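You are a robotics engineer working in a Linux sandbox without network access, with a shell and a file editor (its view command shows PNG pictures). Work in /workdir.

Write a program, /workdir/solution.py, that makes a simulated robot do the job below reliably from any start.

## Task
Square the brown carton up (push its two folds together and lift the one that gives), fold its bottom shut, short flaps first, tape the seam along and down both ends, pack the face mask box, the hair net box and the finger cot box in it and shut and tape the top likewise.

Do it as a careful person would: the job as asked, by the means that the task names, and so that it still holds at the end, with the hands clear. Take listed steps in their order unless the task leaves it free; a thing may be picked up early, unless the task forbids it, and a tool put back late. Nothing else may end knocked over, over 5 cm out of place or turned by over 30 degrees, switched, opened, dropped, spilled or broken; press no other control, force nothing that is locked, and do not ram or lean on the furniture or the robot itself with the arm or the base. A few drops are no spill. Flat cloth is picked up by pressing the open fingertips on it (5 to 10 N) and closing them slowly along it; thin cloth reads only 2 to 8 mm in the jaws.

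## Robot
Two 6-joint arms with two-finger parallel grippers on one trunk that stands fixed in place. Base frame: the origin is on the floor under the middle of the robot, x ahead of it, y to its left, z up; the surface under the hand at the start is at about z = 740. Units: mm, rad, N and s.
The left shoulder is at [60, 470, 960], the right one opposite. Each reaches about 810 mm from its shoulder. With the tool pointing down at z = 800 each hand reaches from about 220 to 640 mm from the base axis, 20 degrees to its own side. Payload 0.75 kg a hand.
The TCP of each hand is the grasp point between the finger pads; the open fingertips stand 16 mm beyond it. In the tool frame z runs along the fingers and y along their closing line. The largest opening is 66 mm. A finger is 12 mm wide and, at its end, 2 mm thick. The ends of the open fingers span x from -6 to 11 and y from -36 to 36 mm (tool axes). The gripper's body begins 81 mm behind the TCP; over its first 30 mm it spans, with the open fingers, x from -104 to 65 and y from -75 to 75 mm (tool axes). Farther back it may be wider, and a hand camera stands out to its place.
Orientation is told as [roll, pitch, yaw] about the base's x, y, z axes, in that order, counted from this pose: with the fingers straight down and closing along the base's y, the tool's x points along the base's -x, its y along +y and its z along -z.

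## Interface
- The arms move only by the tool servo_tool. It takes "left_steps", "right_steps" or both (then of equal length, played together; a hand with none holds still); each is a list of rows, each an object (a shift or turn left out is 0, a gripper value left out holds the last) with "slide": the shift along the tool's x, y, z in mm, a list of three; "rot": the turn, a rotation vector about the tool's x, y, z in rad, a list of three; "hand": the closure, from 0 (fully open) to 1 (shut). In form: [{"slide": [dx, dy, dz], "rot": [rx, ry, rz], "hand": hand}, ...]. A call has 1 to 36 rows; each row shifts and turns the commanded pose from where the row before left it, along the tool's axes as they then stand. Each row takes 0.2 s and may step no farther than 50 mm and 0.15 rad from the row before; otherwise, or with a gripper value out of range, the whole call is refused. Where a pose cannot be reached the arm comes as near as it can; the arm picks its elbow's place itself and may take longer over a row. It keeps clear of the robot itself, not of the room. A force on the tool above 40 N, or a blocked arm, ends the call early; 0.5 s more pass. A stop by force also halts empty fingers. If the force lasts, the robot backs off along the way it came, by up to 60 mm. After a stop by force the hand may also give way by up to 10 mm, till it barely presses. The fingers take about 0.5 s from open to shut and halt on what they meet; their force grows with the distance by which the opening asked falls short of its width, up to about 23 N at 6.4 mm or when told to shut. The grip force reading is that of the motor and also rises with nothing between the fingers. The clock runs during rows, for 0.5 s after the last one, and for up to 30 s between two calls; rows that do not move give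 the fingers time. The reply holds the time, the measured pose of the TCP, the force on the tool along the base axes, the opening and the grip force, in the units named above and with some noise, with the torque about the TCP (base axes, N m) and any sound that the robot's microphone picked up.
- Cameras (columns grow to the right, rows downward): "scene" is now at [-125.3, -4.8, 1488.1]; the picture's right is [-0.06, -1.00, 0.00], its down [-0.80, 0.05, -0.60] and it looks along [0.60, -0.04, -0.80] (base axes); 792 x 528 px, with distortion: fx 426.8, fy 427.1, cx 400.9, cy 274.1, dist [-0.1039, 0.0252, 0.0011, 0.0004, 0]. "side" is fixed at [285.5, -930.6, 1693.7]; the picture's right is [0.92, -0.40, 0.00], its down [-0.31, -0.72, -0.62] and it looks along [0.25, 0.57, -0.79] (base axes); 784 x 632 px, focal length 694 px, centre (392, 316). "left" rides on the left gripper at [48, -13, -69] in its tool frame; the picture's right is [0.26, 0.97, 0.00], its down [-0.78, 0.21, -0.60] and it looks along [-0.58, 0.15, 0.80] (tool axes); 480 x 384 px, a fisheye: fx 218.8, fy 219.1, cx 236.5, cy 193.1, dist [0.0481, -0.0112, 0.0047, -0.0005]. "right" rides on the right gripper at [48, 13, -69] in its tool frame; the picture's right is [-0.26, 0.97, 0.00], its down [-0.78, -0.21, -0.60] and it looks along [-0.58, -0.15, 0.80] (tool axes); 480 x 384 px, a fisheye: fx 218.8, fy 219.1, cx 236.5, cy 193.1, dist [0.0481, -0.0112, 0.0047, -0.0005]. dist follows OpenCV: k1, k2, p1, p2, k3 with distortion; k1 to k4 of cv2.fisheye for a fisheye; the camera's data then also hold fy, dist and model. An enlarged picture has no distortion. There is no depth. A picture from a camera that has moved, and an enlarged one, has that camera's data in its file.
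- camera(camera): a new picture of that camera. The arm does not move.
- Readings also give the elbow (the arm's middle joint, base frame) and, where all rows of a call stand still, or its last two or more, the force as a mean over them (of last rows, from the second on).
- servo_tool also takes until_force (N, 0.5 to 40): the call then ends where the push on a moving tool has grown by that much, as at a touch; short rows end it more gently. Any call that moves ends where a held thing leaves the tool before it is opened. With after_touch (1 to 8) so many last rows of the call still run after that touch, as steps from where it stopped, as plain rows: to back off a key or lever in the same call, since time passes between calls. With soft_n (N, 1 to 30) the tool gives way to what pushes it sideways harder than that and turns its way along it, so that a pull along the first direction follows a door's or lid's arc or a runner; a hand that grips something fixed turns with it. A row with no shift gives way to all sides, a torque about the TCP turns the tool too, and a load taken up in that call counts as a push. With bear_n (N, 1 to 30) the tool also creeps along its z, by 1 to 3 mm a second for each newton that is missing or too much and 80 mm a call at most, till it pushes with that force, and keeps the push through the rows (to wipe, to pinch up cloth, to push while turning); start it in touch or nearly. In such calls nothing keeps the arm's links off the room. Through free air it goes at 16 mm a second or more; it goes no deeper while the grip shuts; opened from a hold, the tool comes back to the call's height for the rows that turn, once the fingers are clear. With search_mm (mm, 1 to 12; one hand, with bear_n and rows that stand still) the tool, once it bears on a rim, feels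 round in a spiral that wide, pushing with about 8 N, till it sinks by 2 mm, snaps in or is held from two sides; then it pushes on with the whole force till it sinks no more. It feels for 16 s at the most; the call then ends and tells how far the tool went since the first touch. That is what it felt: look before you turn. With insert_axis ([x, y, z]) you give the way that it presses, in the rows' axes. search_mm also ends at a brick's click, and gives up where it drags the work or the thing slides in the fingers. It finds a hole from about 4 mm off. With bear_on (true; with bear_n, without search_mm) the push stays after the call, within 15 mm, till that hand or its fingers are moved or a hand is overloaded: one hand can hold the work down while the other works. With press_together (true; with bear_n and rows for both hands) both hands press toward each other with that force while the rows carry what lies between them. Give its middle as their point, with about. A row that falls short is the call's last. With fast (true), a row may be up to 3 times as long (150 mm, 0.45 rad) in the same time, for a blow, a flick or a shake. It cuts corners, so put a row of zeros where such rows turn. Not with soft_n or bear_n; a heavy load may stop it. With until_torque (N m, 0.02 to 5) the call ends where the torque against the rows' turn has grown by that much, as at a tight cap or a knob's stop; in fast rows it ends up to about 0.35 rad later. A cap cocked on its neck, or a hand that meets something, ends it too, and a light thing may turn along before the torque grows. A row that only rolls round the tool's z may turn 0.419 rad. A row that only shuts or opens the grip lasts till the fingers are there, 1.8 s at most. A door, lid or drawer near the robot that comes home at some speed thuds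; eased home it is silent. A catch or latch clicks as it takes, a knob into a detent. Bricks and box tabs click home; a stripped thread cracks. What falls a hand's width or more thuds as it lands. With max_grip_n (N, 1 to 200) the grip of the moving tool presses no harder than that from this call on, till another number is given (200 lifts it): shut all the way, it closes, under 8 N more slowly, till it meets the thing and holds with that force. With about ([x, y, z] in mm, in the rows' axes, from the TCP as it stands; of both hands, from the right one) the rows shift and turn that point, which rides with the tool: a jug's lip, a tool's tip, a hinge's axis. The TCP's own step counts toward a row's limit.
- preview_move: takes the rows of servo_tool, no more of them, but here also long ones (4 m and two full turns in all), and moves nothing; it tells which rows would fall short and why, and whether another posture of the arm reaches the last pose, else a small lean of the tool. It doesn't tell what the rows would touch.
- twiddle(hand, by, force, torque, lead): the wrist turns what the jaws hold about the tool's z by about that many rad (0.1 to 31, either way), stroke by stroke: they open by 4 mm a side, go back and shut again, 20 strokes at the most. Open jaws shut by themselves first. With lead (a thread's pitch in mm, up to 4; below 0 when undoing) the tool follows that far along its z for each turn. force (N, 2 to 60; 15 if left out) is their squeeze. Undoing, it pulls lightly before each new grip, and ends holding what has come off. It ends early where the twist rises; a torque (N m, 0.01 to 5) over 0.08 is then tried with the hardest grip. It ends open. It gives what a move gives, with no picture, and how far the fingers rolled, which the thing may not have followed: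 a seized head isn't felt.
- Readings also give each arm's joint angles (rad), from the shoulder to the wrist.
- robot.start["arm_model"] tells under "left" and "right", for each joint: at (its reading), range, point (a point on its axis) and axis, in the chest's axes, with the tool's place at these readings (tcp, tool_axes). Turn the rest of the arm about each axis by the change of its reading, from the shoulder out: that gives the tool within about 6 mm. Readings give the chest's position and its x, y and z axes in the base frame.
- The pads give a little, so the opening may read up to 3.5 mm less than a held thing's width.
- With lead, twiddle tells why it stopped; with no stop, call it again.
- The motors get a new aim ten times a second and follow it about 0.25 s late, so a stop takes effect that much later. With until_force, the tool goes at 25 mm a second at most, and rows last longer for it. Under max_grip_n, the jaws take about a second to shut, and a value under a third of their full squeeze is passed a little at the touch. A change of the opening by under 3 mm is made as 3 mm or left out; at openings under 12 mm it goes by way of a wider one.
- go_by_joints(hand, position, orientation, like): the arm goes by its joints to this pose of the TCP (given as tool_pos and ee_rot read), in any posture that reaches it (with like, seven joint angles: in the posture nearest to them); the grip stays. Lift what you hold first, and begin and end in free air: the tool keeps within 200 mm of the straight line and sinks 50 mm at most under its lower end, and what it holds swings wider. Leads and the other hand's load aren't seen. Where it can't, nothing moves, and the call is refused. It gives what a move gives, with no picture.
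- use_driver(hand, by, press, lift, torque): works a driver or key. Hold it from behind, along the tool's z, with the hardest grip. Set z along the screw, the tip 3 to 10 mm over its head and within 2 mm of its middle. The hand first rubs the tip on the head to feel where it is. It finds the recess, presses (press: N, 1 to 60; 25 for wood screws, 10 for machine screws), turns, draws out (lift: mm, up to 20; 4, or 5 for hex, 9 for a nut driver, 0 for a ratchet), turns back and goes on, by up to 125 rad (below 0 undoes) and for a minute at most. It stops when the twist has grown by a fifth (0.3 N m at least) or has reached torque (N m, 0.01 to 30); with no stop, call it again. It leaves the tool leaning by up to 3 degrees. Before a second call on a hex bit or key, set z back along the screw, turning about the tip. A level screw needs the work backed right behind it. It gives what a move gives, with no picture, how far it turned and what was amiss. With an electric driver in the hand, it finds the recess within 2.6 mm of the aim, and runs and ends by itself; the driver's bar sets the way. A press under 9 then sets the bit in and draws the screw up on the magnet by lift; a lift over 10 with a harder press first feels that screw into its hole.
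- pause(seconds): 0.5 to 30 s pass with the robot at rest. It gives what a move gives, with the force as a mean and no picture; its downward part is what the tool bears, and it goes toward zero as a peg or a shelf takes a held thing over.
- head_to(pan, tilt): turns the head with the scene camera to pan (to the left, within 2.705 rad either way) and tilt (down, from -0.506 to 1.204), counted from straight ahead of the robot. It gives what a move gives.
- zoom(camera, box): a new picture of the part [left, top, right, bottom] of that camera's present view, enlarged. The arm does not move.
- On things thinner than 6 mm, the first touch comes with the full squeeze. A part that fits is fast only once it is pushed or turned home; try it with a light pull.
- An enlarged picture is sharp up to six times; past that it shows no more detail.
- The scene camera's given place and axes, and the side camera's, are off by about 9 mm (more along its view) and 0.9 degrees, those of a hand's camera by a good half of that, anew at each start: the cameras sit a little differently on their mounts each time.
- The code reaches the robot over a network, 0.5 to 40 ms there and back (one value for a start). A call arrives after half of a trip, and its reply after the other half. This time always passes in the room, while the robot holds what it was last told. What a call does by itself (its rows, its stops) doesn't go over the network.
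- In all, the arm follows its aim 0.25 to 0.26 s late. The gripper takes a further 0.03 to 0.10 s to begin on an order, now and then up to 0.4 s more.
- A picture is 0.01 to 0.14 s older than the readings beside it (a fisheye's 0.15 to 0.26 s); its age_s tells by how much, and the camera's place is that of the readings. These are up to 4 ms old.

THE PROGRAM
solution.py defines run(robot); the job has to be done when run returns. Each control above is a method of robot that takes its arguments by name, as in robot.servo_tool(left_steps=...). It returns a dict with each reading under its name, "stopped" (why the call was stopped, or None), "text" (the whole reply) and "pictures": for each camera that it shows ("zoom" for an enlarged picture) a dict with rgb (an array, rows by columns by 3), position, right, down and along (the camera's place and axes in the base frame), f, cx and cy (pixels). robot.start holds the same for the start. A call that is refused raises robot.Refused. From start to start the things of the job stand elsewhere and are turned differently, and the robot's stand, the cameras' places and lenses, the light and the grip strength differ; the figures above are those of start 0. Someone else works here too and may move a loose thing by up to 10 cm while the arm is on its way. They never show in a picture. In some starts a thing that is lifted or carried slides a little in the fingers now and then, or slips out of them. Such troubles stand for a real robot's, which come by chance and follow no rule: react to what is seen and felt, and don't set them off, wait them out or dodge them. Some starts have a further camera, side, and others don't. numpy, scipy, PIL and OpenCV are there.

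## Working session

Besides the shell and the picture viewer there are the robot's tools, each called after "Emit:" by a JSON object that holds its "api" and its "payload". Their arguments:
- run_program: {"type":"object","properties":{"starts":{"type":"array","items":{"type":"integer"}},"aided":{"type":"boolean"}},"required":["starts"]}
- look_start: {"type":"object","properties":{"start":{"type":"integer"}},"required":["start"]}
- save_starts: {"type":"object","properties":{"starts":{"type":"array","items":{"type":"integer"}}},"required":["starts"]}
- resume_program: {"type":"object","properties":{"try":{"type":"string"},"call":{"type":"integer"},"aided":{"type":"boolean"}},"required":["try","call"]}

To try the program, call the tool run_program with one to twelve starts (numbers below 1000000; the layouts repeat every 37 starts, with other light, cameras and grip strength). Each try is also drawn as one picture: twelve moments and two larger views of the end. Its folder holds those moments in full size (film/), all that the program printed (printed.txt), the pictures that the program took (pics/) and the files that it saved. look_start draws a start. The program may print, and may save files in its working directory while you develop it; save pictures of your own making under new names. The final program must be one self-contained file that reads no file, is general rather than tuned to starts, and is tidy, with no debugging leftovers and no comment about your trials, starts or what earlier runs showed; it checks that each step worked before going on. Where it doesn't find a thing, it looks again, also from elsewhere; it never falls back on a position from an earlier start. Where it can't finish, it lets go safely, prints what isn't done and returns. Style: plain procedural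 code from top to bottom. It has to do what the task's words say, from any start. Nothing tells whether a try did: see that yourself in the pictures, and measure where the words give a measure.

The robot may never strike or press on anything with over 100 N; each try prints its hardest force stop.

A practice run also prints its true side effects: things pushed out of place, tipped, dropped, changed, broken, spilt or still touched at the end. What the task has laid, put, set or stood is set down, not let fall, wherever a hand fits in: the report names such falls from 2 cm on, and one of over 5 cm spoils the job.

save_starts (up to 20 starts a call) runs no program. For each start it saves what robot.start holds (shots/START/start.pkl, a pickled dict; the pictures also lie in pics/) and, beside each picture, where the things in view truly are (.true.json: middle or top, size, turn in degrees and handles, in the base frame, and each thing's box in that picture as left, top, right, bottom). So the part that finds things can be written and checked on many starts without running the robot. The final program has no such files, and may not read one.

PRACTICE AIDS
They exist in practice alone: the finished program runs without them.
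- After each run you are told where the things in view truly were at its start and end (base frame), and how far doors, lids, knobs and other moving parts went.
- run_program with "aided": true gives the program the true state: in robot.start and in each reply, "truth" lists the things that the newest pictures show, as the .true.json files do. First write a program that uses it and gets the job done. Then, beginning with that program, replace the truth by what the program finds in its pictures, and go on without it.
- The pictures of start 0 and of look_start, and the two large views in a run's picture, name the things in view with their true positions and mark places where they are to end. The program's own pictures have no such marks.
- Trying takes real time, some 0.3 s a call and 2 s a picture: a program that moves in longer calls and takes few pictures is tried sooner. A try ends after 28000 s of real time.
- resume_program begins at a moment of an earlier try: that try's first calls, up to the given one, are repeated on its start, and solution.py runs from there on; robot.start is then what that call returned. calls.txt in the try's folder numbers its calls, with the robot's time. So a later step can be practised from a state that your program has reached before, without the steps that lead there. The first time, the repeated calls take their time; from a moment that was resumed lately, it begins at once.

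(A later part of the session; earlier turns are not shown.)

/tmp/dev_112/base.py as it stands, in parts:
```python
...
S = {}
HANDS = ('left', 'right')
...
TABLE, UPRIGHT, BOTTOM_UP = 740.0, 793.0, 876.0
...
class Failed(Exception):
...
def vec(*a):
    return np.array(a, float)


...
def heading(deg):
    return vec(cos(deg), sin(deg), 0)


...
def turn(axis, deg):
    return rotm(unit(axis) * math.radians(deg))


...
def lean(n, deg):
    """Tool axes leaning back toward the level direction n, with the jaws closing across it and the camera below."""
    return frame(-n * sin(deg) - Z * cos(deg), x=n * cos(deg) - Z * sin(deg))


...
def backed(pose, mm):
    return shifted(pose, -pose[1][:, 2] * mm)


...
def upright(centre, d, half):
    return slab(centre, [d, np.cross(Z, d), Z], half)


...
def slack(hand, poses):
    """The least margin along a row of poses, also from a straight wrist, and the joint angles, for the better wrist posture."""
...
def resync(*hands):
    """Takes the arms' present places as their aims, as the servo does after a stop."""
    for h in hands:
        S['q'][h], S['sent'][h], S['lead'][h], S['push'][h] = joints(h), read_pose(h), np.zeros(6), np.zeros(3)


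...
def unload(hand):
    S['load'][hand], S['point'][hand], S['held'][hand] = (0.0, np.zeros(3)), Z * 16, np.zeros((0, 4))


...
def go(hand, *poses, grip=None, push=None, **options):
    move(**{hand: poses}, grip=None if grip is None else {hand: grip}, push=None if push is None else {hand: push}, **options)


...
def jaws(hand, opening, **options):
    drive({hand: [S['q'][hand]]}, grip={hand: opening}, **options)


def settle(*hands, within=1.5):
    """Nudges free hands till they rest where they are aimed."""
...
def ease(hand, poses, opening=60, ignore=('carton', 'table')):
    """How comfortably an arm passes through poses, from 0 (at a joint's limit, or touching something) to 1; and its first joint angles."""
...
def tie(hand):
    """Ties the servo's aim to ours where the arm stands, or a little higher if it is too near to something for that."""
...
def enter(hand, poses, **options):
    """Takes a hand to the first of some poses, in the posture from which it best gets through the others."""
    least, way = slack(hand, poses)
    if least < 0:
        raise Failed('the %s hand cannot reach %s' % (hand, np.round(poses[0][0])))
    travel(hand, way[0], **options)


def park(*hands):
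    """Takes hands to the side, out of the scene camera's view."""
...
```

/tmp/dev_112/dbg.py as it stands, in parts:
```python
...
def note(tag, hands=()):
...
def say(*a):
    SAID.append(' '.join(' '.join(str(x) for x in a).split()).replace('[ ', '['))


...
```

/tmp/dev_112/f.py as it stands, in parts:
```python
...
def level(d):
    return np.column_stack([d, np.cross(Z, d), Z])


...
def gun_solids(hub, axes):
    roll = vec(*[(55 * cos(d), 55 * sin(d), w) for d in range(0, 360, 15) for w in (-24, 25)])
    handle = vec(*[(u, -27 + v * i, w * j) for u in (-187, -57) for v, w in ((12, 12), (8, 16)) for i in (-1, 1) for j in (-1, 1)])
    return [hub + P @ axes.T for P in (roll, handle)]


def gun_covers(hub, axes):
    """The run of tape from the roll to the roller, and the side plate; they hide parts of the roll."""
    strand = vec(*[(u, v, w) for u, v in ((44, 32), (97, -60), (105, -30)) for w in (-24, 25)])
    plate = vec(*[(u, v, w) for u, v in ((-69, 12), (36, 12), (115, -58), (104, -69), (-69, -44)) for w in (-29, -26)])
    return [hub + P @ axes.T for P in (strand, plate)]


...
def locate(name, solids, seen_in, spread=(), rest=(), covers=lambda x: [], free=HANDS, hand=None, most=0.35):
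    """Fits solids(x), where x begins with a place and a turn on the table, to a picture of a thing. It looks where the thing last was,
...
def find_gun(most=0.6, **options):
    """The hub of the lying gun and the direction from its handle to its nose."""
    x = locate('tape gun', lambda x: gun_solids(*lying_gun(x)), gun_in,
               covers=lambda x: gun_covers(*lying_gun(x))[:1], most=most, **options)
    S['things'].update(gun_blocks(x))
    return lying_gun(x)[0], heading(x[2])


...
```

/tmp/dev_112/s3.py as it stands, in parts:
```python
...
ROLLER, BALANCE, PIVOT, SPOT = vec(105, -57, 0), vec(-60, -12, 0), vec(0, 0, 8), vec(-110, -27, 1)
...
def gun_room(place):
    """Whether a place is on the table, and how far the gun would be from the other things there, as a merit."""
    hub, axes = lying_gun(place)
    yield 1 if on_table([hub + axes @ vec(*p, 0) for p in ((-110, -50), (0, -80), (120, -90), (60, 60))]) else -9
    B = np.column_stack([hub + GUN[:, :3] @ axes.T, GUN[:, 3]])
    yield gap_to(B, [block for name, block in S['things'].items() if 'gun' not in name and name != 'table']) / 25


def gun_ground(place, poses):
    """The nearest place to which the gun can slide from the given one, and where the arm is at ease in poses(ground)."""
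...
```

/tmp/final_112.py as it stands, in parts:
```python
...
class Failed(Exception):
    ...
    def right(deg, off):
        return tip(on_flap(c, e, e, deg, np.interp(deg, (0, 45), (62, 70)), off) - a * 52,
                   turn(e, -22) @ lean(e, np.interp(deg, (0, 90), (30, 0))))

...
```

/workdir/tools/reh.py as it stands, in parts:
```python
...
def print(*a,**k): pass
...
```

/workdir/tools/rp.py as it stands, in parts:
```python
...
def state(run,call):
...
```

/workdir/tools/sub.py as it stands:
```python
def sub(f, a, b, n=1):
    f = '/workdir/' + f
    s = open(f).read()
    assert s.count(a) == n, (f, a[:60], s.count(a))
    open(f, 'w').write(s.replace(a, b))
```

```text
truly, at the start (base frame, mm): brown carton middle [353.0, -135.0, 742.0], turned -90.0 degrees; face mask box middle [490.0, 151.0, 765.0], turned -107.0 degrees; brown carton inside top [308.0, -135.0, 828.0], turned -90.0 degrees; hair net box middle [406.0, 176.0, 763.0], turned -107.0 degrees; finger cot box middle [324.0, 201.0, 761.0], turned -107.0 degrees; brown carton left wall middle [353.0, -100.0, 749.0], turned to 2.0 degrees (shut 90.0, open 0.0); brown carton left bottom flap middle [263.0, -100.0, 749.0], turned to 0.0 degrees (shut 90.0, open 0.0); order tray middle [406.0, 176.0, 745.0], turned -107.0 degrees; brown carton front bottom flap middle [259.0, -135.0, 742.0], turned to 0.0 degrees (shut 90.0, open 0.0); brown carton left top flap middle [443.0, -100.0, 749.0], turned to 0.0 degrees (shut 90.0, open 0.0); brown carton front top flap middle [447.0, -135.0, 742.0], turned to 0.0 degrees (shut 90.0, open 0.0); brown carton back wall middle [353.0, -305.0, 752.0], turned to 178.0 degrees (shut 90.0, open 0.0); brown carton back bottom flap middle [259.0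, -305.0, 752.0], turned to 0.0 degrees (shut 90.0, open 0.0); brown carton back top flap middle [447.0, -305.0, 752.0], turned to 0.0 degrees (shut 90.0, open 0.0); brown carton right wall middle [353.0, -340.0, 745.0], turned to 2.0 degrees (shut 90.0, open 0.0); brown carton right bottom flap middle [263.0, -340.0, 745.0], turned to -0.0 degrees (shut 90.0, open 0.0)
truly, at the end (base frame, mm): brown carton middle [453.0, -165.0, 792.0], turned -70.0 degrees; face mask box middle [356.0, -148.0, 768.0], turned -70.0 degrees; brown carton inside top [371.0, -195.0, 748.0], turned -70.0 degrees; hair net box middle [356.0, -149.0, 808.0], turned -70.0 degrees; finger cot box middle [395.0, -255.0, 764.0], turned 110.0 degrees; red tape gun middle [360.0, -554.0, 769.0], turned -1.0 degrees; brown carton right top flap middle [398.0, -273.0, 839.0], turned to 89.9 degrees (shut 90.0, open 0.0); brown carton right wall middle [415.0, -313.0, 792.0], turned to 87.7 degrees (shut 90.0, open 0.0); brown carton back top flap middle [333.0, -216.0, 843.0], turned to 90.2 degrees (shut 90.0, open 0.0); brown carton back wall middle [292.0, -231.0, 792.0], turned to 92.3 degrees (shut 90.0, open 0.0); brown carton right bottom flap middle [398.0, -273.0, 745.0], turned to 89.7 degrees (shut 90.0, open 0.0)
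truly, parts that move: brown carton left wall turns from 90 (shut) to 0 (open) degrees: 2 at the start, 2 to 116.2 on the way, 87.7 at the end; brown carton left bottom flap turns from 90 (shut) to 0 (open) degrees: 0 at the start, 0 to 99.3 on the way, 89.7 at the end; brown carton front bottom flap turns from 90 (shut) to 0 (open) degrees: 0 at the start, -1.3 to 90.3 on the way, 90 at the end; brown carton left top flap turns from 90 (shut) to 0 (open) degrees: 0 at the start, 0 to 95.9 on the way, 89.9 at the end; brown carton front top flap turns from 90 (shut) to 0 (open) degrees: 0 at the start, -1.3 to 90.3 on the way, 90.2 at the end; brown carton back wall turns from 90 (shut) to 0 (open) degrees: 178 at the start, 63.8 to 178 on the way, 92.3 at the end; brown carton back bottom flap turns from 90 (shut) to 0 (open) degrees: 0 at the start, -1.8 to 90.3 on the way, 90 at the end; brown carton back top flap turns from 90 (shut) to 0 (open) degrees: 0 at the start, -0.9 to 90.3 on the way, 90.2 at the end
The carton is packed and taped shut.

start 208: the program ran to its end; ended at 1226 s after 753 calls; force stops 0; side effects: none; picture: runs/113_start208/film.png
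truly, at the start (base frame, mm): face mask box middle [408.0, 92.0, 765.0], turned 89.0 degrees; brown carton inside top [431.0, -190.0, 828.0], turned -84.0 degrees; hair net box middle [496.0, 90.0, 763.0], turned 89.0 degrees; finger cot box middle [582.0, 89.0, 761.0], turned 89.0 degrees; brown carton left bottom flap middle [383.0, -159.0, 749.0], turned to 0.0 degrees (shut 90.0, open 0.0); brown carton front bottom flap middle [382.0, -195.0, 742.0], turned to 0.0 degrees (shut 90.0, open 0.0); brown carton left wall middle [472.0, -151.0, 749.0], turned to 2.0 degrees (shut 90.0, open 0.0); brown carton back bottom flap middle [399.0, -364.0, 752.0], turned to 0.0 degrees (shut 90.0, open 0.0); brown carton back wall middle [492.0, -355.0, 752.0], turned to 178.0 degrees (shut 90.0, open 0.0); brown carton left top flap middle [562.0, -142.0, 749.0], turned to 0.0 degrees (shut 90.0, open 0.0); brown carton right bottom flap middle [406.0, -398.0, 745.0], turned to -0.0 degrees (shut 90.0, open 0.0); brown carton front top flap middle [569.0, -176.0, 742.0], turned to 0.0 degrees (shut 90.0, open 0.0); brown carton back top flap middle [586.0, -345.0, 752.0], turned to 0.0 degrees (shut 90.0, open 0.0); brown carton right top flap middle [585.0, -381.0, 745.0], turned to -0.0 degrees (shut 90.0, open 0.0); order tray middle [496.0, 90.0, 745.0], turned 89.0 degrees; red tape gun middle [454.0, -550.0, 769.0], turned 8.0 degrees
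truly, at the end (base frame, mm): brown carton middle [456.0, -165.0, 792.0], turned -70.0 degrees; face mask box middle [359.0, -147.0, 768.0], turned 110.0 degrees; brown carton inside top [375.0, -195.0, 748.0], turned -70.0 degrees; hair net box middle [360.0, -146.0, 808.0], turned 110.0 degrees; finger cot box middle [398.0, -253.0, 764.0], turned -69.0 degrees; red tape gun middle [438.0, -554.0, 769.0], turned 8.0 degrees; brown carton right top flap middle [402.0, -273.0, 839.0], turned to 89.9 degrees (shut 90.0, open 0.0); brown carton right wall middle [418.0, -313.0, 792.0], turned to 87.7 degrees (shut 90.0, open 0.0); brown carton back top flap middle [336.0, -217.0, 843.0], turned to 90.2 degrees (shut 90.0, open 0.0); brown carton back wall middle [296.0, -231.0, 792.0], turned to 92.3 degrees (shut 90.0, open 0.0); brown carton right bottom flap middle [402.0, -273.0, 745.0], turned to 89.7 degrees (shut 90.0, open 0.0)
truly, parts that move: brown carton left bottom flap turns from 90 (shut) to 0 (open) degrees: 0 at the start, 0 to 97.5 on the way, 89.7 at the end; brown carton front bottom flap turns from 90 (shut) to 0 (open) degrees: 0 at the start, -1.1 to 90.3 on the way, 90 at the end; brown carton left wall turns from 90 (shut) to 0 (open) degrees: 2 at the start, 2 to 115.8 on the way, 87.7 at the end; brown carton back bottom flap turns from 90 (shut) to 0 (open) degrees: 0 at the start, -2.2 to 90.3 on the way, 90 at the end; brown carton back wall turns from 90 (shut) to 0 (open) degrees: 178 at the start, 64.2 to 178 on the way, 92.3 at the end; brown carton left top flap turns from 90 (shut) to 0 (open) degrees: 0 at the start, 0 to 93.1 on the way, 89.9 at the end; brown carton right bottom flap turns from 90 (shut) to 0 (open) degrees: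 -0 at the start, -0 to 108.4 on the way, 89.7 at the end; brown carton front top flap turns from 90 (shut) to 0 (open) degrees: 0 at the start, -1.1 to 90.3 on the way, 90.2 at the end
The carton is packed and taped shut.

start 209: the program ran to its end; ended at 1181 s after 756 calls; force stops 0; side effects: none; picture: runs/113_start209/film.png
truly, at the start (base frame, mm): brown carton middle [443.0, -158.0, 742.0], turned -87.0 degrees; face mask box middle [452.0, 124.0, 765.0], turned 107.0 degrees; brown carton inside top [399.0, -160.0, 828.0], turned -87.0 degrees; hair net box middle [536.0, 151.0, 763.0], turned 107.0 degrees; finger cot box middle [618.0, 176.0, 761.0], turned 107.0 degrees; brown carton front bottom flap middle [349.0, -163.0, 742.0], turned to 0.0 degrees (shut 90.0, open 0.0); brown carton left bottom flap middle [352.0, -127.0, 749.0], turned to 0.0 degrees (shut 90.0, open 0.0); brown carton back bottom flap middle [357.0, -332.0, 752.0], turned to 0.0 degrees (shut 90.0, open 0.0); brown carton left wall middle [442.0, -123.0, 749.0], turned to 2.0 degrees (shut 90.0, open 0.0); brown carton back wall middle [451.0, -328.0, 752.0], turned to 178.0 degrees (shut 90.0, open 0.0); brown carton left top flap middle [531.0, -119.0, 749.0], turned to 0.0 degrees (shut 90.0, open 0.0); brown carton front top flap middle [537.0, -154.0, 742.0], turned to 0.0 degrees (shut 90.0, open 0.0); brown carton back top flap middle [545.0, -324.0, 752.0], turned to 0.0 degrees (shut 90.0, open 0.0); order tray middle [536.0, 151.0, 745.0], turned 107.0 degrees; red tape gun middle [398.0, -526.0, 769.0], turned 22.0 degrees
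truly, at the end (base frame, mm): brown carton middle [459.0, -166.0, 792.0], turned -69.0 degrees; face mask box middle [361.0, -151.0, 768.0], turned 111.0 degrees; brown carton inside top [378.0, -197.0, 748.0], turned -69.0 degrees; hair net box middle [361.0, -151.0, 808.0], turned 111.0 degrees; finger cot box middle [401.0, -258.0, 764.0], turned -69.0 degrees; red tape gun middle [383.0, -529.0, 769.0], turned 22.0 degrees; brown carton right top flap middle [406.0, -274.0, 839.0], turned to 90.0 degrees (shut 90.0, open 0.0); brown carton right wall middle [422.0, -314.0, 792.0], turned to 87.7 degrees (shut 90.0, open 0.0); brown carton back top flap middle [340.0, -218.0, 843.0], turned to 90.2 degrees (shut 90.0, open 0.0); brown carton back wall middle [299.0, -234.0, 792.0], turned to 92.3 degrees (shut 90.0, open 0.0)
truly, parts that move: brown carton front bottom flap turns from 90 (shut) to 0 (open) degrees: 0 at the start, -1.5 to 90.3 on the way, 90 at the end; brown carton left bottom flap turns from 90 (shut) to 0 (open) degrees: 0 at the start, 0 to 96.9 on the way, 89.7 at the end; brown carton back bottom flap turns from 90 (shut) to 0 (open) degrees: 0 at the start, -1.5 to 90.3 on the way, 90 at the end; brown carton left wall turns from 90 (shut) to 0 (open) degrees: 2 at the start, 2 to 115.5 on the way, 87.7 at the end; brown carton back wall turns from 90 (shut) to 0 (open) degrees: 178 at the start, 64.5 to 178 on the way, 92.3 at the end; brown carton left top flap turns from 90 (shut) to 0 (open) degrees: 0 at the start, 0 to 93.1 on the way, 90 at the end; brown carton front top flap turns from 90 (shut) to 0 (open) degrees: 0 at the start, -1.1 to 90.3 on the way, 90.2 at the end; brown carton back top flap turns from 90 (shut) to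 0 (open) degrees: 0 at the start, -0.7 to 90.3 on the way, 90.2 at the end
The carton is packed and taped shut.
```

```bash
cd /workdir; cmp solution.py /tmp/final_112.py && echo same; P=runs/113_start197/pics; ls $P/*.png | sed 's/.*\///' | sort -n | awk -F_ '$1>=325' | tr '\n' ' '; echo; sed -n '/^def tip_gun/,/^def /p' dev/s3.py; sed -n '/^def find_gun/,/^def /p' dev/f.py; sed -n '/^def gun_shapes/,/^def /p' dev/f.py; grep -n "^def .*gun" dev/f.py dev/s3.py
```

```text
same
358_zoom.png 359_zoom.png 360_zoom.png 361_zoom.png 363_right.png 374_zoom.png 375_zoom.png 377_right.png 390_zoom.png 393_zoom.png 401_zoom.png 430_zoom.png 444_zoom.png 450_zoom.png 451_zoom.png 452_zoom.png 453_zoom.png 454_zoom.png 455_zoom.png 456_zoom.png 457_zoom.png 459_right.png 463_zoom.png 464_zoom.png 465_zoom.png 466_zoom.png 468_right.png 471_zoom.png 472_zoom.png 473_zoom.png 474_zoom.png 476_right.png 479_zoom.png 480_zoom.png 481_zoom.png 482_zoom.png 483_zoom.png 484_zoom.png 485_zoom.png 486_zoom.png 488_right.png 
def tip_gun():
    """Looks how the fallen gun lies; if it stands on its roll, takes its handle and tips it back on its side plate."""
    try:
        return find_gun(0.45, free=['right'])
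    except Failed:
        x = locate('tape gun', lambda x: gun_solids(*standing_gun(x)), gun_in,
                   covers=lambda x: gun_covers(*standing_gun(x)), free=['right'], most=0.5)
    (hub, axes), u = standing_gun(x), heading(x[2])
    edge = vec(*hub[:2], TABLE) - axes[:, 2] * 25
    S['things'].update({name: upright(hub, u, (60, 30, 55)) for name in gun_blocks(x)})
    way = [(edge + turn(u, deg) @ (hub + axes @ SPOT - edge), turn(u, deg) @ lean(-u, 15)) for deg in (0, 25, 50)]
    enter('right', [backed(way[0], 90)] + way, grip=66, rest=2)
    settle('right')
    go('right', way[0], step=10)
    jaws('right', 0, max_grip_n=200)
    go('right', *way[1:], spin=0.06)
    jaws('right', 66)
    go('right', backed(way[-1], 80), step=8)
    park('right')


def grip_gun():
def find_gun(most=0.6, **options):
    """The hub of the lying gun and the direction from its handle to its nose."""
    x = locate('tape gun', lambda x: gun_solids(*lying_gun(x)), gun_in,
               covers=lambda x: gun_covers(*lying_gun(x))[:1], most=most, **options)
    S['things'].update(gun_blocks(x))
    return lying_gun(x)[0], heading(x[2])


def find_box(name, **options):
dev/f.py:36:def gun_solids(hub, axes):
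dev/f.py:42:def gun_covers(hub, axes):
dev/f.py:62:def gun_in(pic):
dev/f.py:176:def lying_gun(place):
dev/f.py:181:def standing_gun(place):
dev/f.py:186:def gun_blocks(place):
dev/f.py:192:def find_gun(most=0.6, **options):
dev/s3.py:10:def gun_in_hand(grip):
dev/s3.py:17:def hold_gun(grip):
dev/s3.py:23:def find_held_gun():
dev/s3.py:43:def over_gun(place, spot=SPOT, dip=0, tilt=5, slid=0):
dev/s3.py:64:def gun_room(place):
dev/s3.py:72:def gun_ground(place, poses):
dev/s3.py:87:def tip_gun():
dev/s3.py:108:def grip_gun():
dev/s3.py:130:def slide_gun(start, goal, spot=SPOT):
dev/s3.py:138:def leave_gun(place):
dev/s3.py:145:def take_gun():
dev/s3.py:164:def put_gun(place):
dev/s3.py:189:def gun_at(c, e, s, h, dip):
dev/s3.py:197:def carry_gun(c, e, *stations, step=25):
```

```bash
cd /workdir; P=runs/113_start197/pics; python3 tools/m.py 4 380 $P/455_zoom.png $P/456_zoom.png $P/457_zoom.png $P/459_right.png $P/465_zoom.png $P/466_zoom.png $P/468_right.png runs/113_start197/film/11*; sed -n '28,72p;104,134p;176,191p' dev/f.py
```

```text
    return carton_solids(vec(x, y, TABLE + 3.5 + 85 * sin(shear)), heading(yaw), Z, shear, (creased, 0, 0, 0), (0, 0, 0, 0))


def standing_solids(z, x, y, yaw, shear, *upper):
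    """The carton with its middle at the height z, standing on its flaps or on its shut bottom."""
    return carton_solids(vec(x, y, z), heading(yaw), heading(yaw + 90), shear, upper, [90 * (z == UPRIGHT)] * 4)


def gun_solids(hub, axes):
    roll = vec(*[(55 * cos(d), 55 * sin(d), w) for d in range(0, 360, 15) for w in (-24, 25)])
    handle = vec(*[(u, -27 + v * i, w * j) for u in (-187, -57) for v, w in ((12, 12), (8, 16)) for i in (-1, 1) for j in (-1, 1)])
    return [hub + P @ axes.T for P in (roll, handle)]


def gun_covers(hub, axes):
    """The run of tape from the roll to the roller, and the side plate; they hide parts of the roll."""
    strand = vec(*[(u, v, w) for u, v in ((44, 32), (97, -60), (105, -30)) for w in (-24, 25)])
    plate = vec(*[(u, v, w) for u, v in ((-69, 12), (36, 12), (115, -58), (104, -69), (-69, -44)) for w in (-29, -26)])
    return [hub + P @ axes.T for P in (strand, plate)]


def box_block(name, x, y, yaw, foot=4, pitch=0, roll=0):
    half, axes = size_of(name) / 2, level(heading(yaw)) @ turn(Y, pitch) @ turn(X, roll)
    return slab((x, y, TABLE + foot + half[2]), axes.T, half)


def tray_block(x, y, yaw):
    return upright((x, y, TABLE + 5.5), heading(yaw), (85, 145, 5.5))


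def card_in(pic):
    return np.maximum(tinted(pic, 'card') - tinted(pic, 'tape'), 0)


def gun_in(pic):
    return cv2.morphologyEx(tinted(pic, 'red', 'tape'), cv2.MORPH_CLOSE, np.ones((7, 7)))


def tray_in(pic):
    return np.maximum(np.float32(pic['light'] < 0.55), tinted(pic, *BOXES))


def box_in(pic, name, z=TABLE + 40):
    """The hull of the largest patch of a box's colour, bridging its white labels; the box is at about the height z."""
    near = on_level(pic, pixels(*pic['hue'].shape), z)[..., 0] < 740
        way.append(chosen.pop(int(np.argmin([np.abs(q - way[-1]).max() for q in chosen]))))
    return way[1:]


def locate(name, solids, seen_in, spread=(), rest=(), covers=lambda x: [], free=HANDS, hand=None, most=0.35):
    """Fits solids(x), where x begins with a place and a turn on the table, to a picture of a thing. It looks where the thing last was,
    then over the whole table with the free hands out of the way, then with their cameras."""
    known = name in S['place']
    x0 = np.r_[S['place'].get(name, (420, -150, 0)), rest]
    for eye in [hand] * known + ['wide'] + list(free):
        if eye == 'wide':
            park(*free)
            hand, known, pic = None, False, look(WHOLE_TABLE)
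        elif eye and not known:
            travel(eye, viewpoints(eye, vec(*x0[:2], TABLE), 1)[0], rest=3)
        if eye != 'wide':
            pic = hand_look(eye) if eye else look(around(solids(x0), 110))
        x = x0
        for most_turn, step, border in [(24, 8, 25)] if known else [(180, 20, 120), (180, 12, 50), (180, 6, 25)]:
            x = seek(pic, seen_in(pic), lambda x: drawn(pic, solids(x)), x, np.mean(solids(x0)[0][:, 2]),
                     range(-most_turn, most_turn + 1, step))
            if eye not in HANDS:
                pic = look(around(solids(x), border))
        x, weight, bad = fit(pic, seen_in(pic), lambda x: drawn(pic, solids(x)), x, (20, 20, 6, *spread),
                             covers=lambda x: drawn(pic, covers(x)))
        doubt = np.sqrt(np.diag(np.linalg.inv(weight + np.diag(vec(20, 20, 6, *spread) ** -2)))); seen_note(name, eye, pic, solids(x), seen_in, x, bad, doubt)
        if bad < most and doubt[:2].max() < 4:
            S['place'][name], S['picture'] = x[:3], pic
            return x
    raise Failed('the %s cannot be seen' % name)

def lying_gun(place):
    """The hub and the axes of the gun as it lies on its side plate; they point to the nose, away from the roller and up."""
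    return vec(*place[:2], TABLE + 29), level(heading(place[2]))


def standing_gun(place):
    """The hub and the axes of the gun as it may stand after a fall, on its roll and the end of its handle."""
    return vec(*place[:2], TABLE + 55), level(heading(place[2])) @ turn(Y, -22) @ turn(X, -90)


def gun_blocks(place):
    hub, u, v = lying_gun(place)[0], heading(place[2]), heading(place[2] + 90)
    return {'gun': upright(hub, u, (52, 52, 27)), 'gun handle': upright(hub - u * 120 - v * 27, u, (67, 12, 17)),
            'gun nose': upright(hub + u * 85 - v * 42, u, (32, 27, 27))}
```

View /workdir/view/m.png

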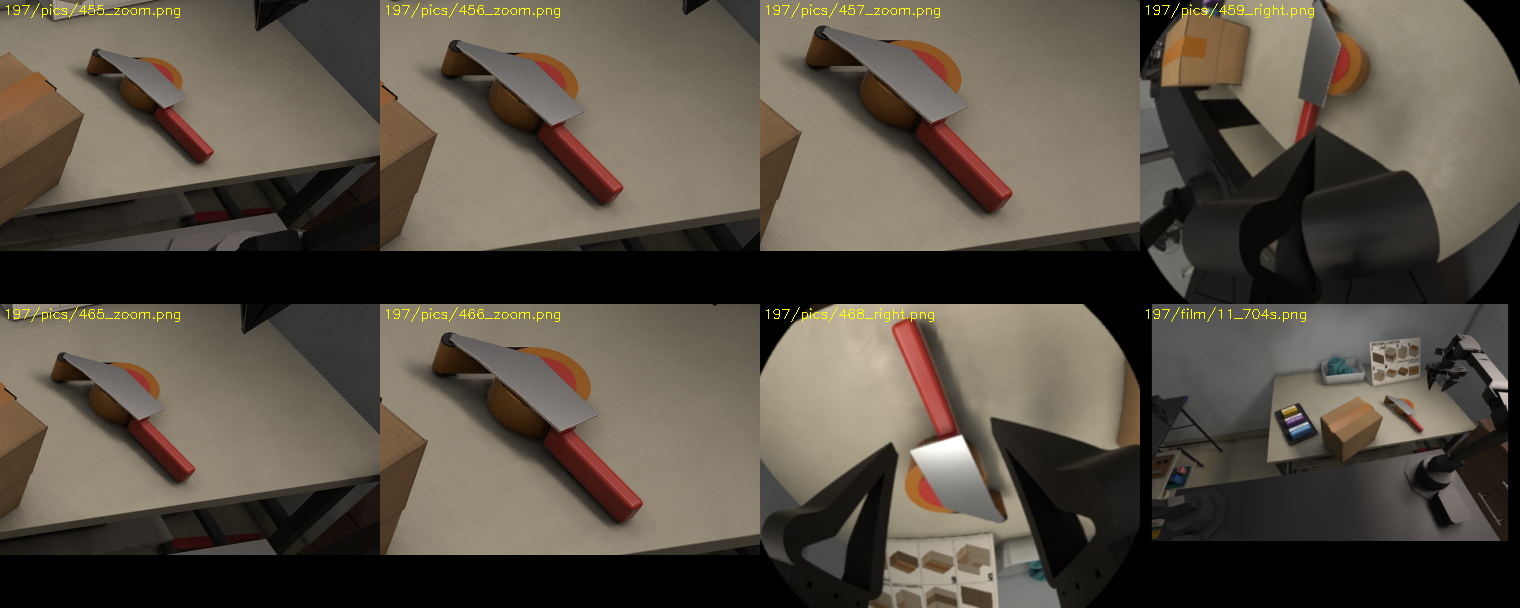

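```bash
cd /workdir; sed -n '1,86p;108,188p' dev/s3.py
```

```text
# ---------------------------------------------------------------- the tape gun

ROLLER, BALANCE, PIVOT, SPOT = vec(105, -57, 0), vec(-60, -12, 0), vec(0, 0, 8), vec(-110, -27, 1)
HANGING = vec(-128, -27, 1, -44, 0, 0)
GUN = vec(*[(29 * cos(d), 29 * sin(d), 0, 32) for d in range(0, 360, 60)],
          (60, -40, 0, 34), (105, -50, 0, 30), (-70, -27, 0, 19), (-170, -27, 0, 19))


def gun_in_hand(grip):
    """The gun's hub and axes in the tool's frame. A grip is the spot of the handle under the pads,
    the fingers' angle to the handle, and two angles of play."""
    axes = lean(-X, 90 - grip[3]).T @ turn(Z, grip[4]) @ turn(X, grip[5])
    return PIVOT - axes @ grip[:3], axes


def hold_gun(grip):
    hub, axes = gun_in_hand(grip)
    S['grip'], S['load']['right'], S['point']['right'] = grip, (0.45, hub + axes @ BALANCE), hub + axes @ ROLLER
    S['carried'], S['held']['right'] = 'tape gun', np.column_stack([hub + GUN[:, :3] @ axes.T, GUN[:, 3]])


def find_held_gun():
    """Measures how the gun sits in the right hand."""
    def placed(grip):
        hub, axes = gun_in_hand(grip)
        return p + R @ hub, R @ axes

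    p, R = pose('right')
    pic, tried = look(around(gun_solids(*placed(S['grip'])), 50)), []
    for deg in (0, -12, 12, -26, 26, 45, 65, 85):
        guess = S['grip'] * (1, 0, 1, 1, 0, 0) + (0, -27, 0, deg, 0, 0)
        tried.append(fit(pic, gun_in(pic), lambda x: drawn(pic, gun_solids(*placed(x))), guess,
                         (10, 4, 4, 6, 1.2, 2), (48, 24, 12, 6, 3), lambda x: drawn(pic, gun_covers(*placed(x)))))
        if tried[-1][2] < 0.4:
            break
    grip, _, bad = min(tried, key=lambda t: t[2]); gun_note(pic, grip, bad, placed)
    if bad > 0.6:
        raise Failed('the tape gun cannot be seen in the hand')
    hold_gun(grip)


def over_gun(place, spot=SPOT, dip=0, tilt=5, slid=0):
    """The hand's pose, leaning back by tilt, when the gun points down by dip and its nose has slid back on the table."""
    hub, axes = lying_gun(place)
    nose = vec(117, 0, TABLE - hub[2])
    return tip(hub + axes @ (nose - X * slid + turn(Y, dip) @ (spot - nose)), lean(-heading(place[2]), tilt), PIVOT)


def raising(place):
    """The poses that raise the lying gun till it hangs nose down."""
    way = [over_gun(place, SPOT, dip, 5 + dip * 0.3, 1.2 * min(dip, 45)) for dip in (0, 15, 30, 45, 60, 75)]
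    return way + [(way[-1][0] + Z * 50, R) for R in (way[-1][1], lean(-heading(place[2]), 52))]


def laying(place, grip):
    """The poses that stand the hanging gun on its nose and lower it on its side."""
    def at(dip, up=0):
        return shifted(over_gun(place, grip[:3], dip, 90 - dip - np.interp(dip, (0, 72), (88, grip[3]))), Z * up)

    return [at(82, 80), at(72, 25)] + [at(dip) for dip in (72, 58, 45, 30, 15, 5)] + [at(0, -2)]


def gun_room(place):
    """Whether a place is on the table, and how far the gun would be from the other things there, as a merit."""
    hub, axes = lying_gun(place)
    yield 1 if on_table([hub + axes @ vec(*p, 0) for p in ((-110, -50), (0, -80), (120, -90), (60, 60))]) else -9
    B = np.column_stack([hub + GUN[:, :3] @ axes.T, GUN[:, 3]])
    yield gap_to(B, [block for name, block in S['things'].items() if 'gun' not in name and name != 'table']) / 25


def gun_ground(place, poses):
    """The nearest place to which the gun can slide from the given one, and where the arm is at ease in poses(ground)."""
    def cost(ground):
        return np.linalg.norm(place_change(place, ground) * (1, 1.3, 2.5)) / 600

    def merit(ground):
        yield from gun_room(ground)
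        yield slack('right', poses(ground))[0] / 0.2
        yield 1 + min(0, slack('right', [over_gun(x) for x in np.linspace(place, ground, 7)])[0]) * 50
        yield 1 + min(min(gun_room(x)) for x in np.linspace(place, ground, 7)) - min(0, *gun_room(place))

    grounds = [vec(*place) + (x, y, yaw) for x in range(-150, 181, 30) for y in range(-180, 121, 30) for yaw in range(-165, 166, 15)]
    return best_of(grounds, cost, merit)


def grip_gun():
    """Grips the handle of the lying gun lightly from above; returns where the gun lies."""
    def hover(*_):
        enter('right', [backed(over_gun(S['place']['tape gun']), mm) for mm in (90, 0)], grip=56, rest=2)

    for _ in range(3):
        hovering(find_gun(free=['right']), find_gun, hover, 'right', ['right'])
        place = S['place']['tape gun']
        go('right', backed(over_gun(place), 45))
        settle('right')
        go('right', over_gun(place), step=10, rest=1)
        settle('right')
        jaws('right', 0, max_grip_n=8); note('gripped', ['right'])
        if 15 < width('right') < 28:
            for name in gun_blocks(place):
                del S['things'][name]
            S.setdefault('home', place)
            return place
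        leave_gun(place)
    raise Failed('the tape gun was missed')


def slide_gun(start, goal, spot=SPOT):
    """Slides the gripped gun along the table."""
    change = place_change(start, goal)
    if np.abs(change).max() > 1:
        way = [shifted(over_gun(start + change * t, spot), Z * 3) for t in np.linspace(0, 1, 7)]
        go('right', *way, over_gun(goal, spot), step=12, spin=0.06, rest=2, grip=0, max_grip_n=200); note('slid', ['right'])


def leave_gun(place):
    jaws('right', 56)
    go('right', backed(aim('right'), 90), step=15)
    S['things'].update(gun_blocks(place))
    S['place']['tape gun'] = vec(*place)


def take_gun():
    """Lifts the gun by its handle so lightly that it swings nose down, then grips it hard."""
    place = grip_gun()
    ground = gun_ground(place, raising)
    slide_gun(place, ground)
    if np.abs(ground - place).max() > 1:
        leave_gun(ground)
        ground = grip_gun()
    way = raising(ground)
    hold_gun(vec(*SPOT, 40, 0, 0))
    go('right', *way[1:-2], step=12)
    hold_gun(HANGING)
    go('right', *way[-2:], step=12, spin=0.06, rest=2)
    jaws('right', 0, max_grip_n=200); note('hard', ['right'])
    find_held_gun()
    if abs(S['grip'][3] - HANGING[3]) > 25:
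        raise Failed('the tape gun does not hang nose down')


def put_gun(place):
    """Lays the gun on its side and slides it to a place, again if a look shows that it doesn't lie there."""
    ground = gun_ground(place, lambda ground: laying(ground, S['grip']))
    enter('right', laying(ground, S['grip']), pace=0.06, rest=2)
    with suppress(Failed):
        find_held_gun()
    way = laying(ground, S['grip'])
    go('right', *way[:2], step=20, spin=0.08)
    go('right', way[2], step=6); note('nose', ['right'])
    unload('right')
    go('right', *way[3:-1], step=12, spin=0.08)
    go('right', way[-1], step=5, rest=2); note('laid', ['right'])
    slide_gun(ground, place, S['grip'][:3])
    for _ in range(3):
        leave_gun(place)
        park('right')
        find_gun()
        if np.linalg.norm(place_change(S['place']['tape gun'], place) * (1, 1, 2)) < 25:
            return
        slide_gun(grip_gun(), place)
    leave_gun(place)


# ---------------------------------------------------------------- taping
```

```bash
cd /workdir; python3 - <<'E'
exec(open('/workdir/tools/sub.py').read())
sub('dev/f.py','''def gun_blocks(place):''','''def overturned_gun(place):
    """The hub and the axes of the gun as it may lie after a fall, with its side plate up."""
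    return vec(*place[:2], TABLE + 25), level(heading(place[2])) @ turn(X, 180)


def gun_blocks(place):''')
sub('dev/f.py','''def find_box(name, **options):''','''def find_fallen_gun():
    """The place and the stance of a gun that does not lie on its side plate."""
    for stance in (standing_gun, overturned_gun):
        with suppress(Failed):
            return locate('tape gun', lambda x: gun_solids(*stance(x)), gun_in,
                          covers=lambda x: gun_covers(*stance(x)), free=['right'], most=0.5), stance
    raise Failed('the tape gun cannot be seen')


def find_box(name, **options):''')
s=open('dev/s3.py').read()
a,b=s.index('def tip_gun'),s.index('def grip_gun')
s=s[:a]+'''def tipping(place, stance):
    """The poses that take the fallen gun's handle and tip the gun over the edge of its roll."""
    (hub, axes), u = stance(place), heading(place[2])
    half, degrees = (25, 50) if stance is standing_gun else (55, 76)
    edge = vec(*hub[:2], TABLE) - heading(place[2] + 90) * half
    return [(edge + turn(u, deg) @ (hub + axes @ SPOT - edge), turn(u, deg) @ lean(-u, 15)) for deg in np.linspace(0, degrees, 5)]


def tip_gun():
    """Looks how the fallen gun lies, and tips it on by quarter turns till it is on its side plate."""
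    for _ in range(3):
        with suppress(Failed):
            return find_gun(0.45, free=['right'])
        place, stance = find_fallen_gun(); say('fallen', place, stance.__name__)
        S['things'].update({name: upright(stance(place)[0], heading(place[2]), (60, 30, 55)) for name in gun_blocks(place)})
        way = tipping(place, stance)
        enter('right', [backed(way[0], 90)] + way, grip=66, rest=2)
        settle('right')
        go('right', way[0], step=10)
        jaws('right', 0, max_grip_n=200); note('fallen gripped', ['right'])
        go('right', *way[1:], spin=0.06); note('tipped', ['right'])
        jaws('right', 66)
        go('right', backed(way[-1], 80), step=8); note('off', ['right'])
        park('right')


'''+s[b:]
open('dev/s3.py','w').write(s)
E
cat > /tmp/d2.py <<'E'
exec(open('/workdir/tools/rp.py').read())
state('108_start175',340)
print({k:(np.round(v[0]),np.round(v[2])) for k,v in S['things'].items() if k in('back','stand','carton')})
for k in list(S['things']):
    if 'gun' in k: del S['things'][k]
for x,y in ((400,-500),(400,-620),(480,-500),(500,-600),(560,-560),(450,-690)):
    out=[]
    for yaw in (-60,-30,0,17,40,70):
        way=tipping(vec(x,y,yaw),overturned_gun); w=[backed(way[0],90)]+way+[backed(way[-1],80)]
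        out.append('%.2f/%.1f'%(slack('right',w)[0],ease('right',w[2:],66,('table',))[0]))
    print(x,y,out)
E
python3 /tmp/d2.py
```

```text
{'stand': (array([-100.,    0.,  700.]), array([245., 700., 165.])), 'back': (array([ 900., -300.,  800.]), array([190., 700., 170.])), 'carton': (array([ 376., -194.,  740.]), array([126.,  90., 191.]))}
400 -500 ['-0.33/-0.3', '-0.02/-0.0', '0.01/-12.7', '0.10/-12.7', '-0.15/-0.1', '-0.38/-0.4']
400 -620 ['-0.04/-0.0', '0.09/-12.7', '0.18/-12.7', '-0.12/-0.1', '-0.39/-0.4', '-9.00/-9.0']
480 -500 ['-0.21/-0.2', '0.13/-12.7', '0.15/-12.7', '0.17/-12.7', '-0.16/-0.2', '-9.00/-9.0']
500 -600 ['0.04/-12.7', '0.24/-12.7', '0.22/-12.7', '-0.04/-0.0', '-9.00/-9.0', '-9.00/-9.0']
560 -560 ['0.03/-12.7', '0.31/-12.7', '0.23/-12.7', '0.05/-12.7', '-9.00/-9.0', '-9.00/-9.0']
450 -690 ['0.13/-12.7', '0.21/-12.7', '-0.01/-0.0', '-9.00/-9.0', '-9.00/-9.0', '-9.00/-9.0']
```

```bash
cd /workdir; python3 - <<'E'
exec(open('/workdir/tools/sub.py').read())
sub('dev/s3.py','''def gun_ground(place, poses):
    """The nearest place to which the gun can slide from the given one, and where the arm is at ease in poses(ground)."""''','''def gun_ground(place, poses, aside=0):
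    """The nearest place to which the gun can slide from the given one, where the arm is at ease in poses(ground),
    and where the gun has room to lie, so far to its right."""''')
sub('dev/s3.py','''        yield from gun_room(ground)
        yield slack''','''        yield from gun_room(ground - heading(ground[2] + 90) * aside)
        yield slack''')
sub('dev/s3.py','''        way = tipping(place, stance)
        enter('right', [backed(way[0], 90)] + way, grip=66, rest=2)
''','''        ground = place if stance is standing_gun else gun_ground(place, lambda ground: tipping(ground, stance), 160); say('ground', ground)
        way = [tipping(x, stance)[0] for x in np.linspace(place, ground, 6, endpoint=False)] + tipping(ground, stance)
        enter('right', [backed(way[0], 90)] + way, grip=66, rest=2)
''')
sub('dev/s3.py','''        go('right', *way[1:], spin=0.06); note('tipped', ['right'])''','''        go('right', *way[1:], step=12, spin=0.06); note('tipped', ['right'])''')
E
sed -n '/^def go(/,/^def /p;/^def path(/,/^def /p' dev/base.py | head -30; cat > /tmp/d2.py <<'E'
exec(open('/workdir/tools/rp.py').read())
state('108_start175',340); unload('right')
for k in list(S['things']):
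    if 'gun' in k: del S['things'][k]
for p in ((400,-500,0),(400,-620,40),(493,-590,17),(560,-560,-30),(450,-690,70)):
    g=gun_ground(vec(*p),lambda g:tipping(g,overturned_gun),160)
    way=tipping(g,overturned_gun); w=way+[backed(way[-1],80)]
    print(p,g,'%.2f/%.1f'%(slack('right',w)[0],ease('right',w[1:],66,('table',))[0]), [round(float(v),1) for v in gun_room(g)])
E
python3 /tmp/d2.py; printf 'LAST_STAGE=4\n' > /tmp/x4.py; ./mk.sh dev/t1.py /tmp/x4.py; SHOW=FAILED,AGAIN python3 tools/dry.py 12 | tail -2
```

```text
def go(hand, *poses, grip=None, push=None, **options):
    move(**{hand: poses}, grip=None if grip is None else {hand: grip}, push=None if push is None else {hand: push}, **options)


def glide(left=None, right=None, pace=0.09, rest=0, **options):
(400, -500, 0) [ 430. -500.   30.] -0.01/-0.0 [1.0, 4.5]
(400, -620, 40) [ 400. -620.   10.] 0.00/0.0 [1.0, 2.9]
(493, -590, 17) [ 493. -590.    2.] 0.21/1.0 [1.0, 3.2]
(560, -560, -30) [ 560. -560.  -30.] 0.31/1.0 [1.0, 2.2]
(450, -690, 70) [ 420. -630.   10.] -0.05/-0.0 [1.0, 3.7]
dry ok 235 calls 414 s
```

Emit:
{"api": "run_program", "payload": {"starts": [197], "aided": true}}

```text
start 197: the program ran to its end; ended at 686 s after 427 calls; force stops 0; side effects: none; picture: runs/114_start197/film.png
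truly, at the start (base frame, mm): face mask box middle [462.0, 65.0, 765.0], turned 110.0 degrees; brown carton inside top [506.0, -188.0, 828.0], turned -103.0 degrees; hair net box middle [544.0, 95.0, 763.0], turned 110.0 degrees; finger cot box middle [625.0, 125.0, 761.0], turned 110.0 degrees; brown carton back bottom flap middle [421.0, -343.0, 752.0], turned to 0.0 degrees (shut 90.0, open 0.0); brown carton front bottom flap middle [458.0, -177.0, 742.0], turned to 0.0 degrees (shut 90.0, open 0.0); brown carton left bottom flap middle [469.0, -144.0, 749.0], turned to 0.0 degrees (shut 90.0, open 0.0); brown carton right bottom flap middle [417.0, -378.0, 745.0], turned to -0.0 degrees (shut 90.0, open 0.0); brown carton back wall middle [512.0, -363.0, 752.0], turned to 178.0 degrees (shut 90.0, open 0.0); brown carton left wall middle [557.0, -163.0, 749.0], turned to 2.0 degrees (shut 90.0, open 0.0); brown carton right wall middle [505.0, -398.0, 745.0], turned to 2.0 degrees (shut 90.0, open 0.0); brown carton back top flap middle [604.0, -384.0, 752.0], turned to 0.0 degrees (shut 90.0, open 0.0); brown carton front top flap middle [641.0, -218.0, 742.0], turned to 0.0 degrees (shut 90.0, open 0.0); brown carton left top flap middle [645.0, -183.0, 749.0], turned to 0.0 degrees (shut 90.0, open 0.0); red tape gun middle [530.0, -577.0, 769.0], turned 26.0 degrees; order tray middle [544.0, 95.0, 745.0], turned 110.0 degrees
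truly, at the end (base frame, mm): brown carton middle [294.0, -230.0, 876.0], turned -62.0 degrees; face mask box middle [460.0, 69.0, 765.0], turned 109.0 degrees; brown carton inside top [370.0, -188.0, 921.0], turned -62.0 degrees; hair net box middle [543.0, 98.0, 763.0], turned 109.0 degrees; finger cot box middle [624.0, 126.0, 761.0], turned 109.0 degrees; brown carton right wall middle [430.0, -298.0, 876.0], turned to 87.7 degrees (shut 90.0, open 0.0); brown carton left wall middle [314.0, -84.0, 876.0], turned to 87.7 degrees (shut 90.0, open 0.0); brown carton right bottom flap middle [410.0, -260.0, 923.0], turned to 89.9 degrees (shut 90.0, open 0.0); brown carton left bottom flap middle [333.0, -123.0, 923.0], turned to 89.9 degrees (shut 90.0, open 0.0); brown carton right top flap middle [429.0, -299.0, 787.0], turned to -0.0 degrees (shut 90.0, open 0.0); brown carton left top flap middle [314.0, -85.0, 787.0], turned to 1.1 degrees (shut 90.0, open 0.0); brown carton back bottom flap middle [412.0, -173.0, 927.0], turned to 90.2 degrees (shut 90.0, open 0.0); brown carton front bottom flap middle [332.0, -209.0, 927.0], turned to 90.2 degrees (shut 90.0, open 0.0); brown carton back wall middle [450.0, -153.0, 876.0], turned to 92.3 degrees (shut 90.0, open 0.0); red tape gun middle [444.0, -599.0, 769.0], turned 21.0 degrees; brown carton back top flap middle [449.0, -153.0, 783.0], turned to 0.8 degrees (shut 90.0, open 0.0)
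truly, parts that move: brown carton back bottom flap turns from 90 (shut) to 0 (open) degrees: 0 at the start, -1.4 to 90.3 on the way, 90.2 at the end; brown carton front bottom flap turns from 90 (shut) to 0 (open) degrees: 0 at the start, -1.2 to 90.3 on the way, 90.2 at the end; brown carton left bottom flap turns from 90 (shut) to 0 (open) degrees: 0 at the start, 0 to 104.3 on the way, 89.9 at the end; brown carton right bottom flap turns from 90 (shut) to 0 (open) degrees: -0 at the start, -0 to 113.1 on the way, 89.9 at the end; brown carton back wall turns from 90 (shut) to 0 (open) degrees: 178 at the start, 62.7 to 178 on the way, 92.3 at the end; brown carton left wall turns from 90 (shut) to 0 (open) degrees: 2 at the start, 2 to 117.3 on the way, 87.7 at the end; brown carton right wall turns from 90 (shut) to 0 (open) degrees: 2 at the start, 2 to 117.3 on the way, 87.7 at the end; brown carton back top flap turns from 90 (shut) to 0 (open) degrees: 0 at the start, -0.4 to 2.5 on the way, 0.8 at the end
The carton is packed and taped shut.
```

```bash
cd /workdir; sed -n '405,425p' runs/113_start197/calls.txt | tr '\n' ';'; echo; tail -14 runs/114_start197/calls.txt | tr '\n' ';'; echo; grep -E 'AGAIN|laid|nose|MARK' runs/114_start197/notes.txt | cut -c1-110 | tail -6; sed -n '/^def resync/,/^def /p;/^def tie/,/^def /p' dev/base.py | head -24
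```

```text
405 648.0 s zoom;406 648.0 s zoom;407 648.2 s zoom;408 648.3 s zoom;409 648.4 s zoom;410 648.5 s zoom;411 648.6 s zoom;412 648.8 s zoom;413 655.7 s servo_tool;414 655.7 s camera;415 660.9 s servo_tool;416 661.6 s go_by_joints;417 661.6 s zoom;418 661.7 s zoom;419 661.8 s zoom;420 661.9 s zoom;421 664.1 s servo_tool;422 664.1 s camera;423 665.8 s servo_tool;424 666.5 s go_by_joints;425 666.5 s zoom;
414 664.8 s zoom;415 666.1 s servo_tool;416 667.2 s go_by_joints;417 671.2 s servo_tool;418 671.9 s go_by_joints;419 671.9 s zoom;420 672.0 s zoom;421 672.2 s zoom;422 676.8 s servo_tool;423 677.6 s go_by_joints;424 678.9 s servo_tool;425 678.9 s camera;426 686.5 s servo_tool;427 686.5 s camera;
179 MARK 1
218 MARK 2
244 MARK 3
317 MARK 4
406 nose c[372 -191 876] yaw-62 sh88 B90/90/90/90 T1/-/1/1 | r p[546 -581 997] e[0 4 0] r0.7 F[0 0 -1] w22
408 laid c[372 -191 876] yaw-62 sh88 B90/90/90/90 T1/-/1/1 | r p[359 -655 779] e[1 -2 3] r0.8 F[-5 2 10] w22
def resync(*hands):
    """Takes the arms' present places as their aims, as the servo does after a stop."""
    for h in hands:
        S['q'][h], S['sent'][h], S['lead'][h], S['push'][h] = joints(h), read_pose(h), np.zeros(6), np.zeros(3)


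def begin(robot):
def tie(hand):
    """Ties the servo's aim to ours where the arm stands, or a little higher if it is too near to something for that."""
    for rise in (body_gap(balls(hand, joints(hand))[:-3]) < 10, True):
        resync(hand)
        if rise:
            go(hand, shifted(aim(hand), vec(6, 0, 50)), step=10)
        with suppress(S['robot'].Refused):
            return jump(hand, joints(hand))
    raise Failed('the %s arm is not in free air' % hand)


def cross(hand, q):
```

```bash
cd /workdir; cat > /tmp/x5.py <<'E'
LAST_STAGE=4
PATCH = """S['stage'] = 3
if 'DRY' not in globals():
    S['fallen'].add('tape gun')
    for h in HANDS:
        resync(h); S['loose'].add(h); tie(h)"""
E
python3 tools/res.py 114_start197 418 dev/t1.py /tmp/x5.py 2>&1 | tail -3 | cut -c1-200
```

```text
dry ok 66 calls 138 s
114_start197 418
```

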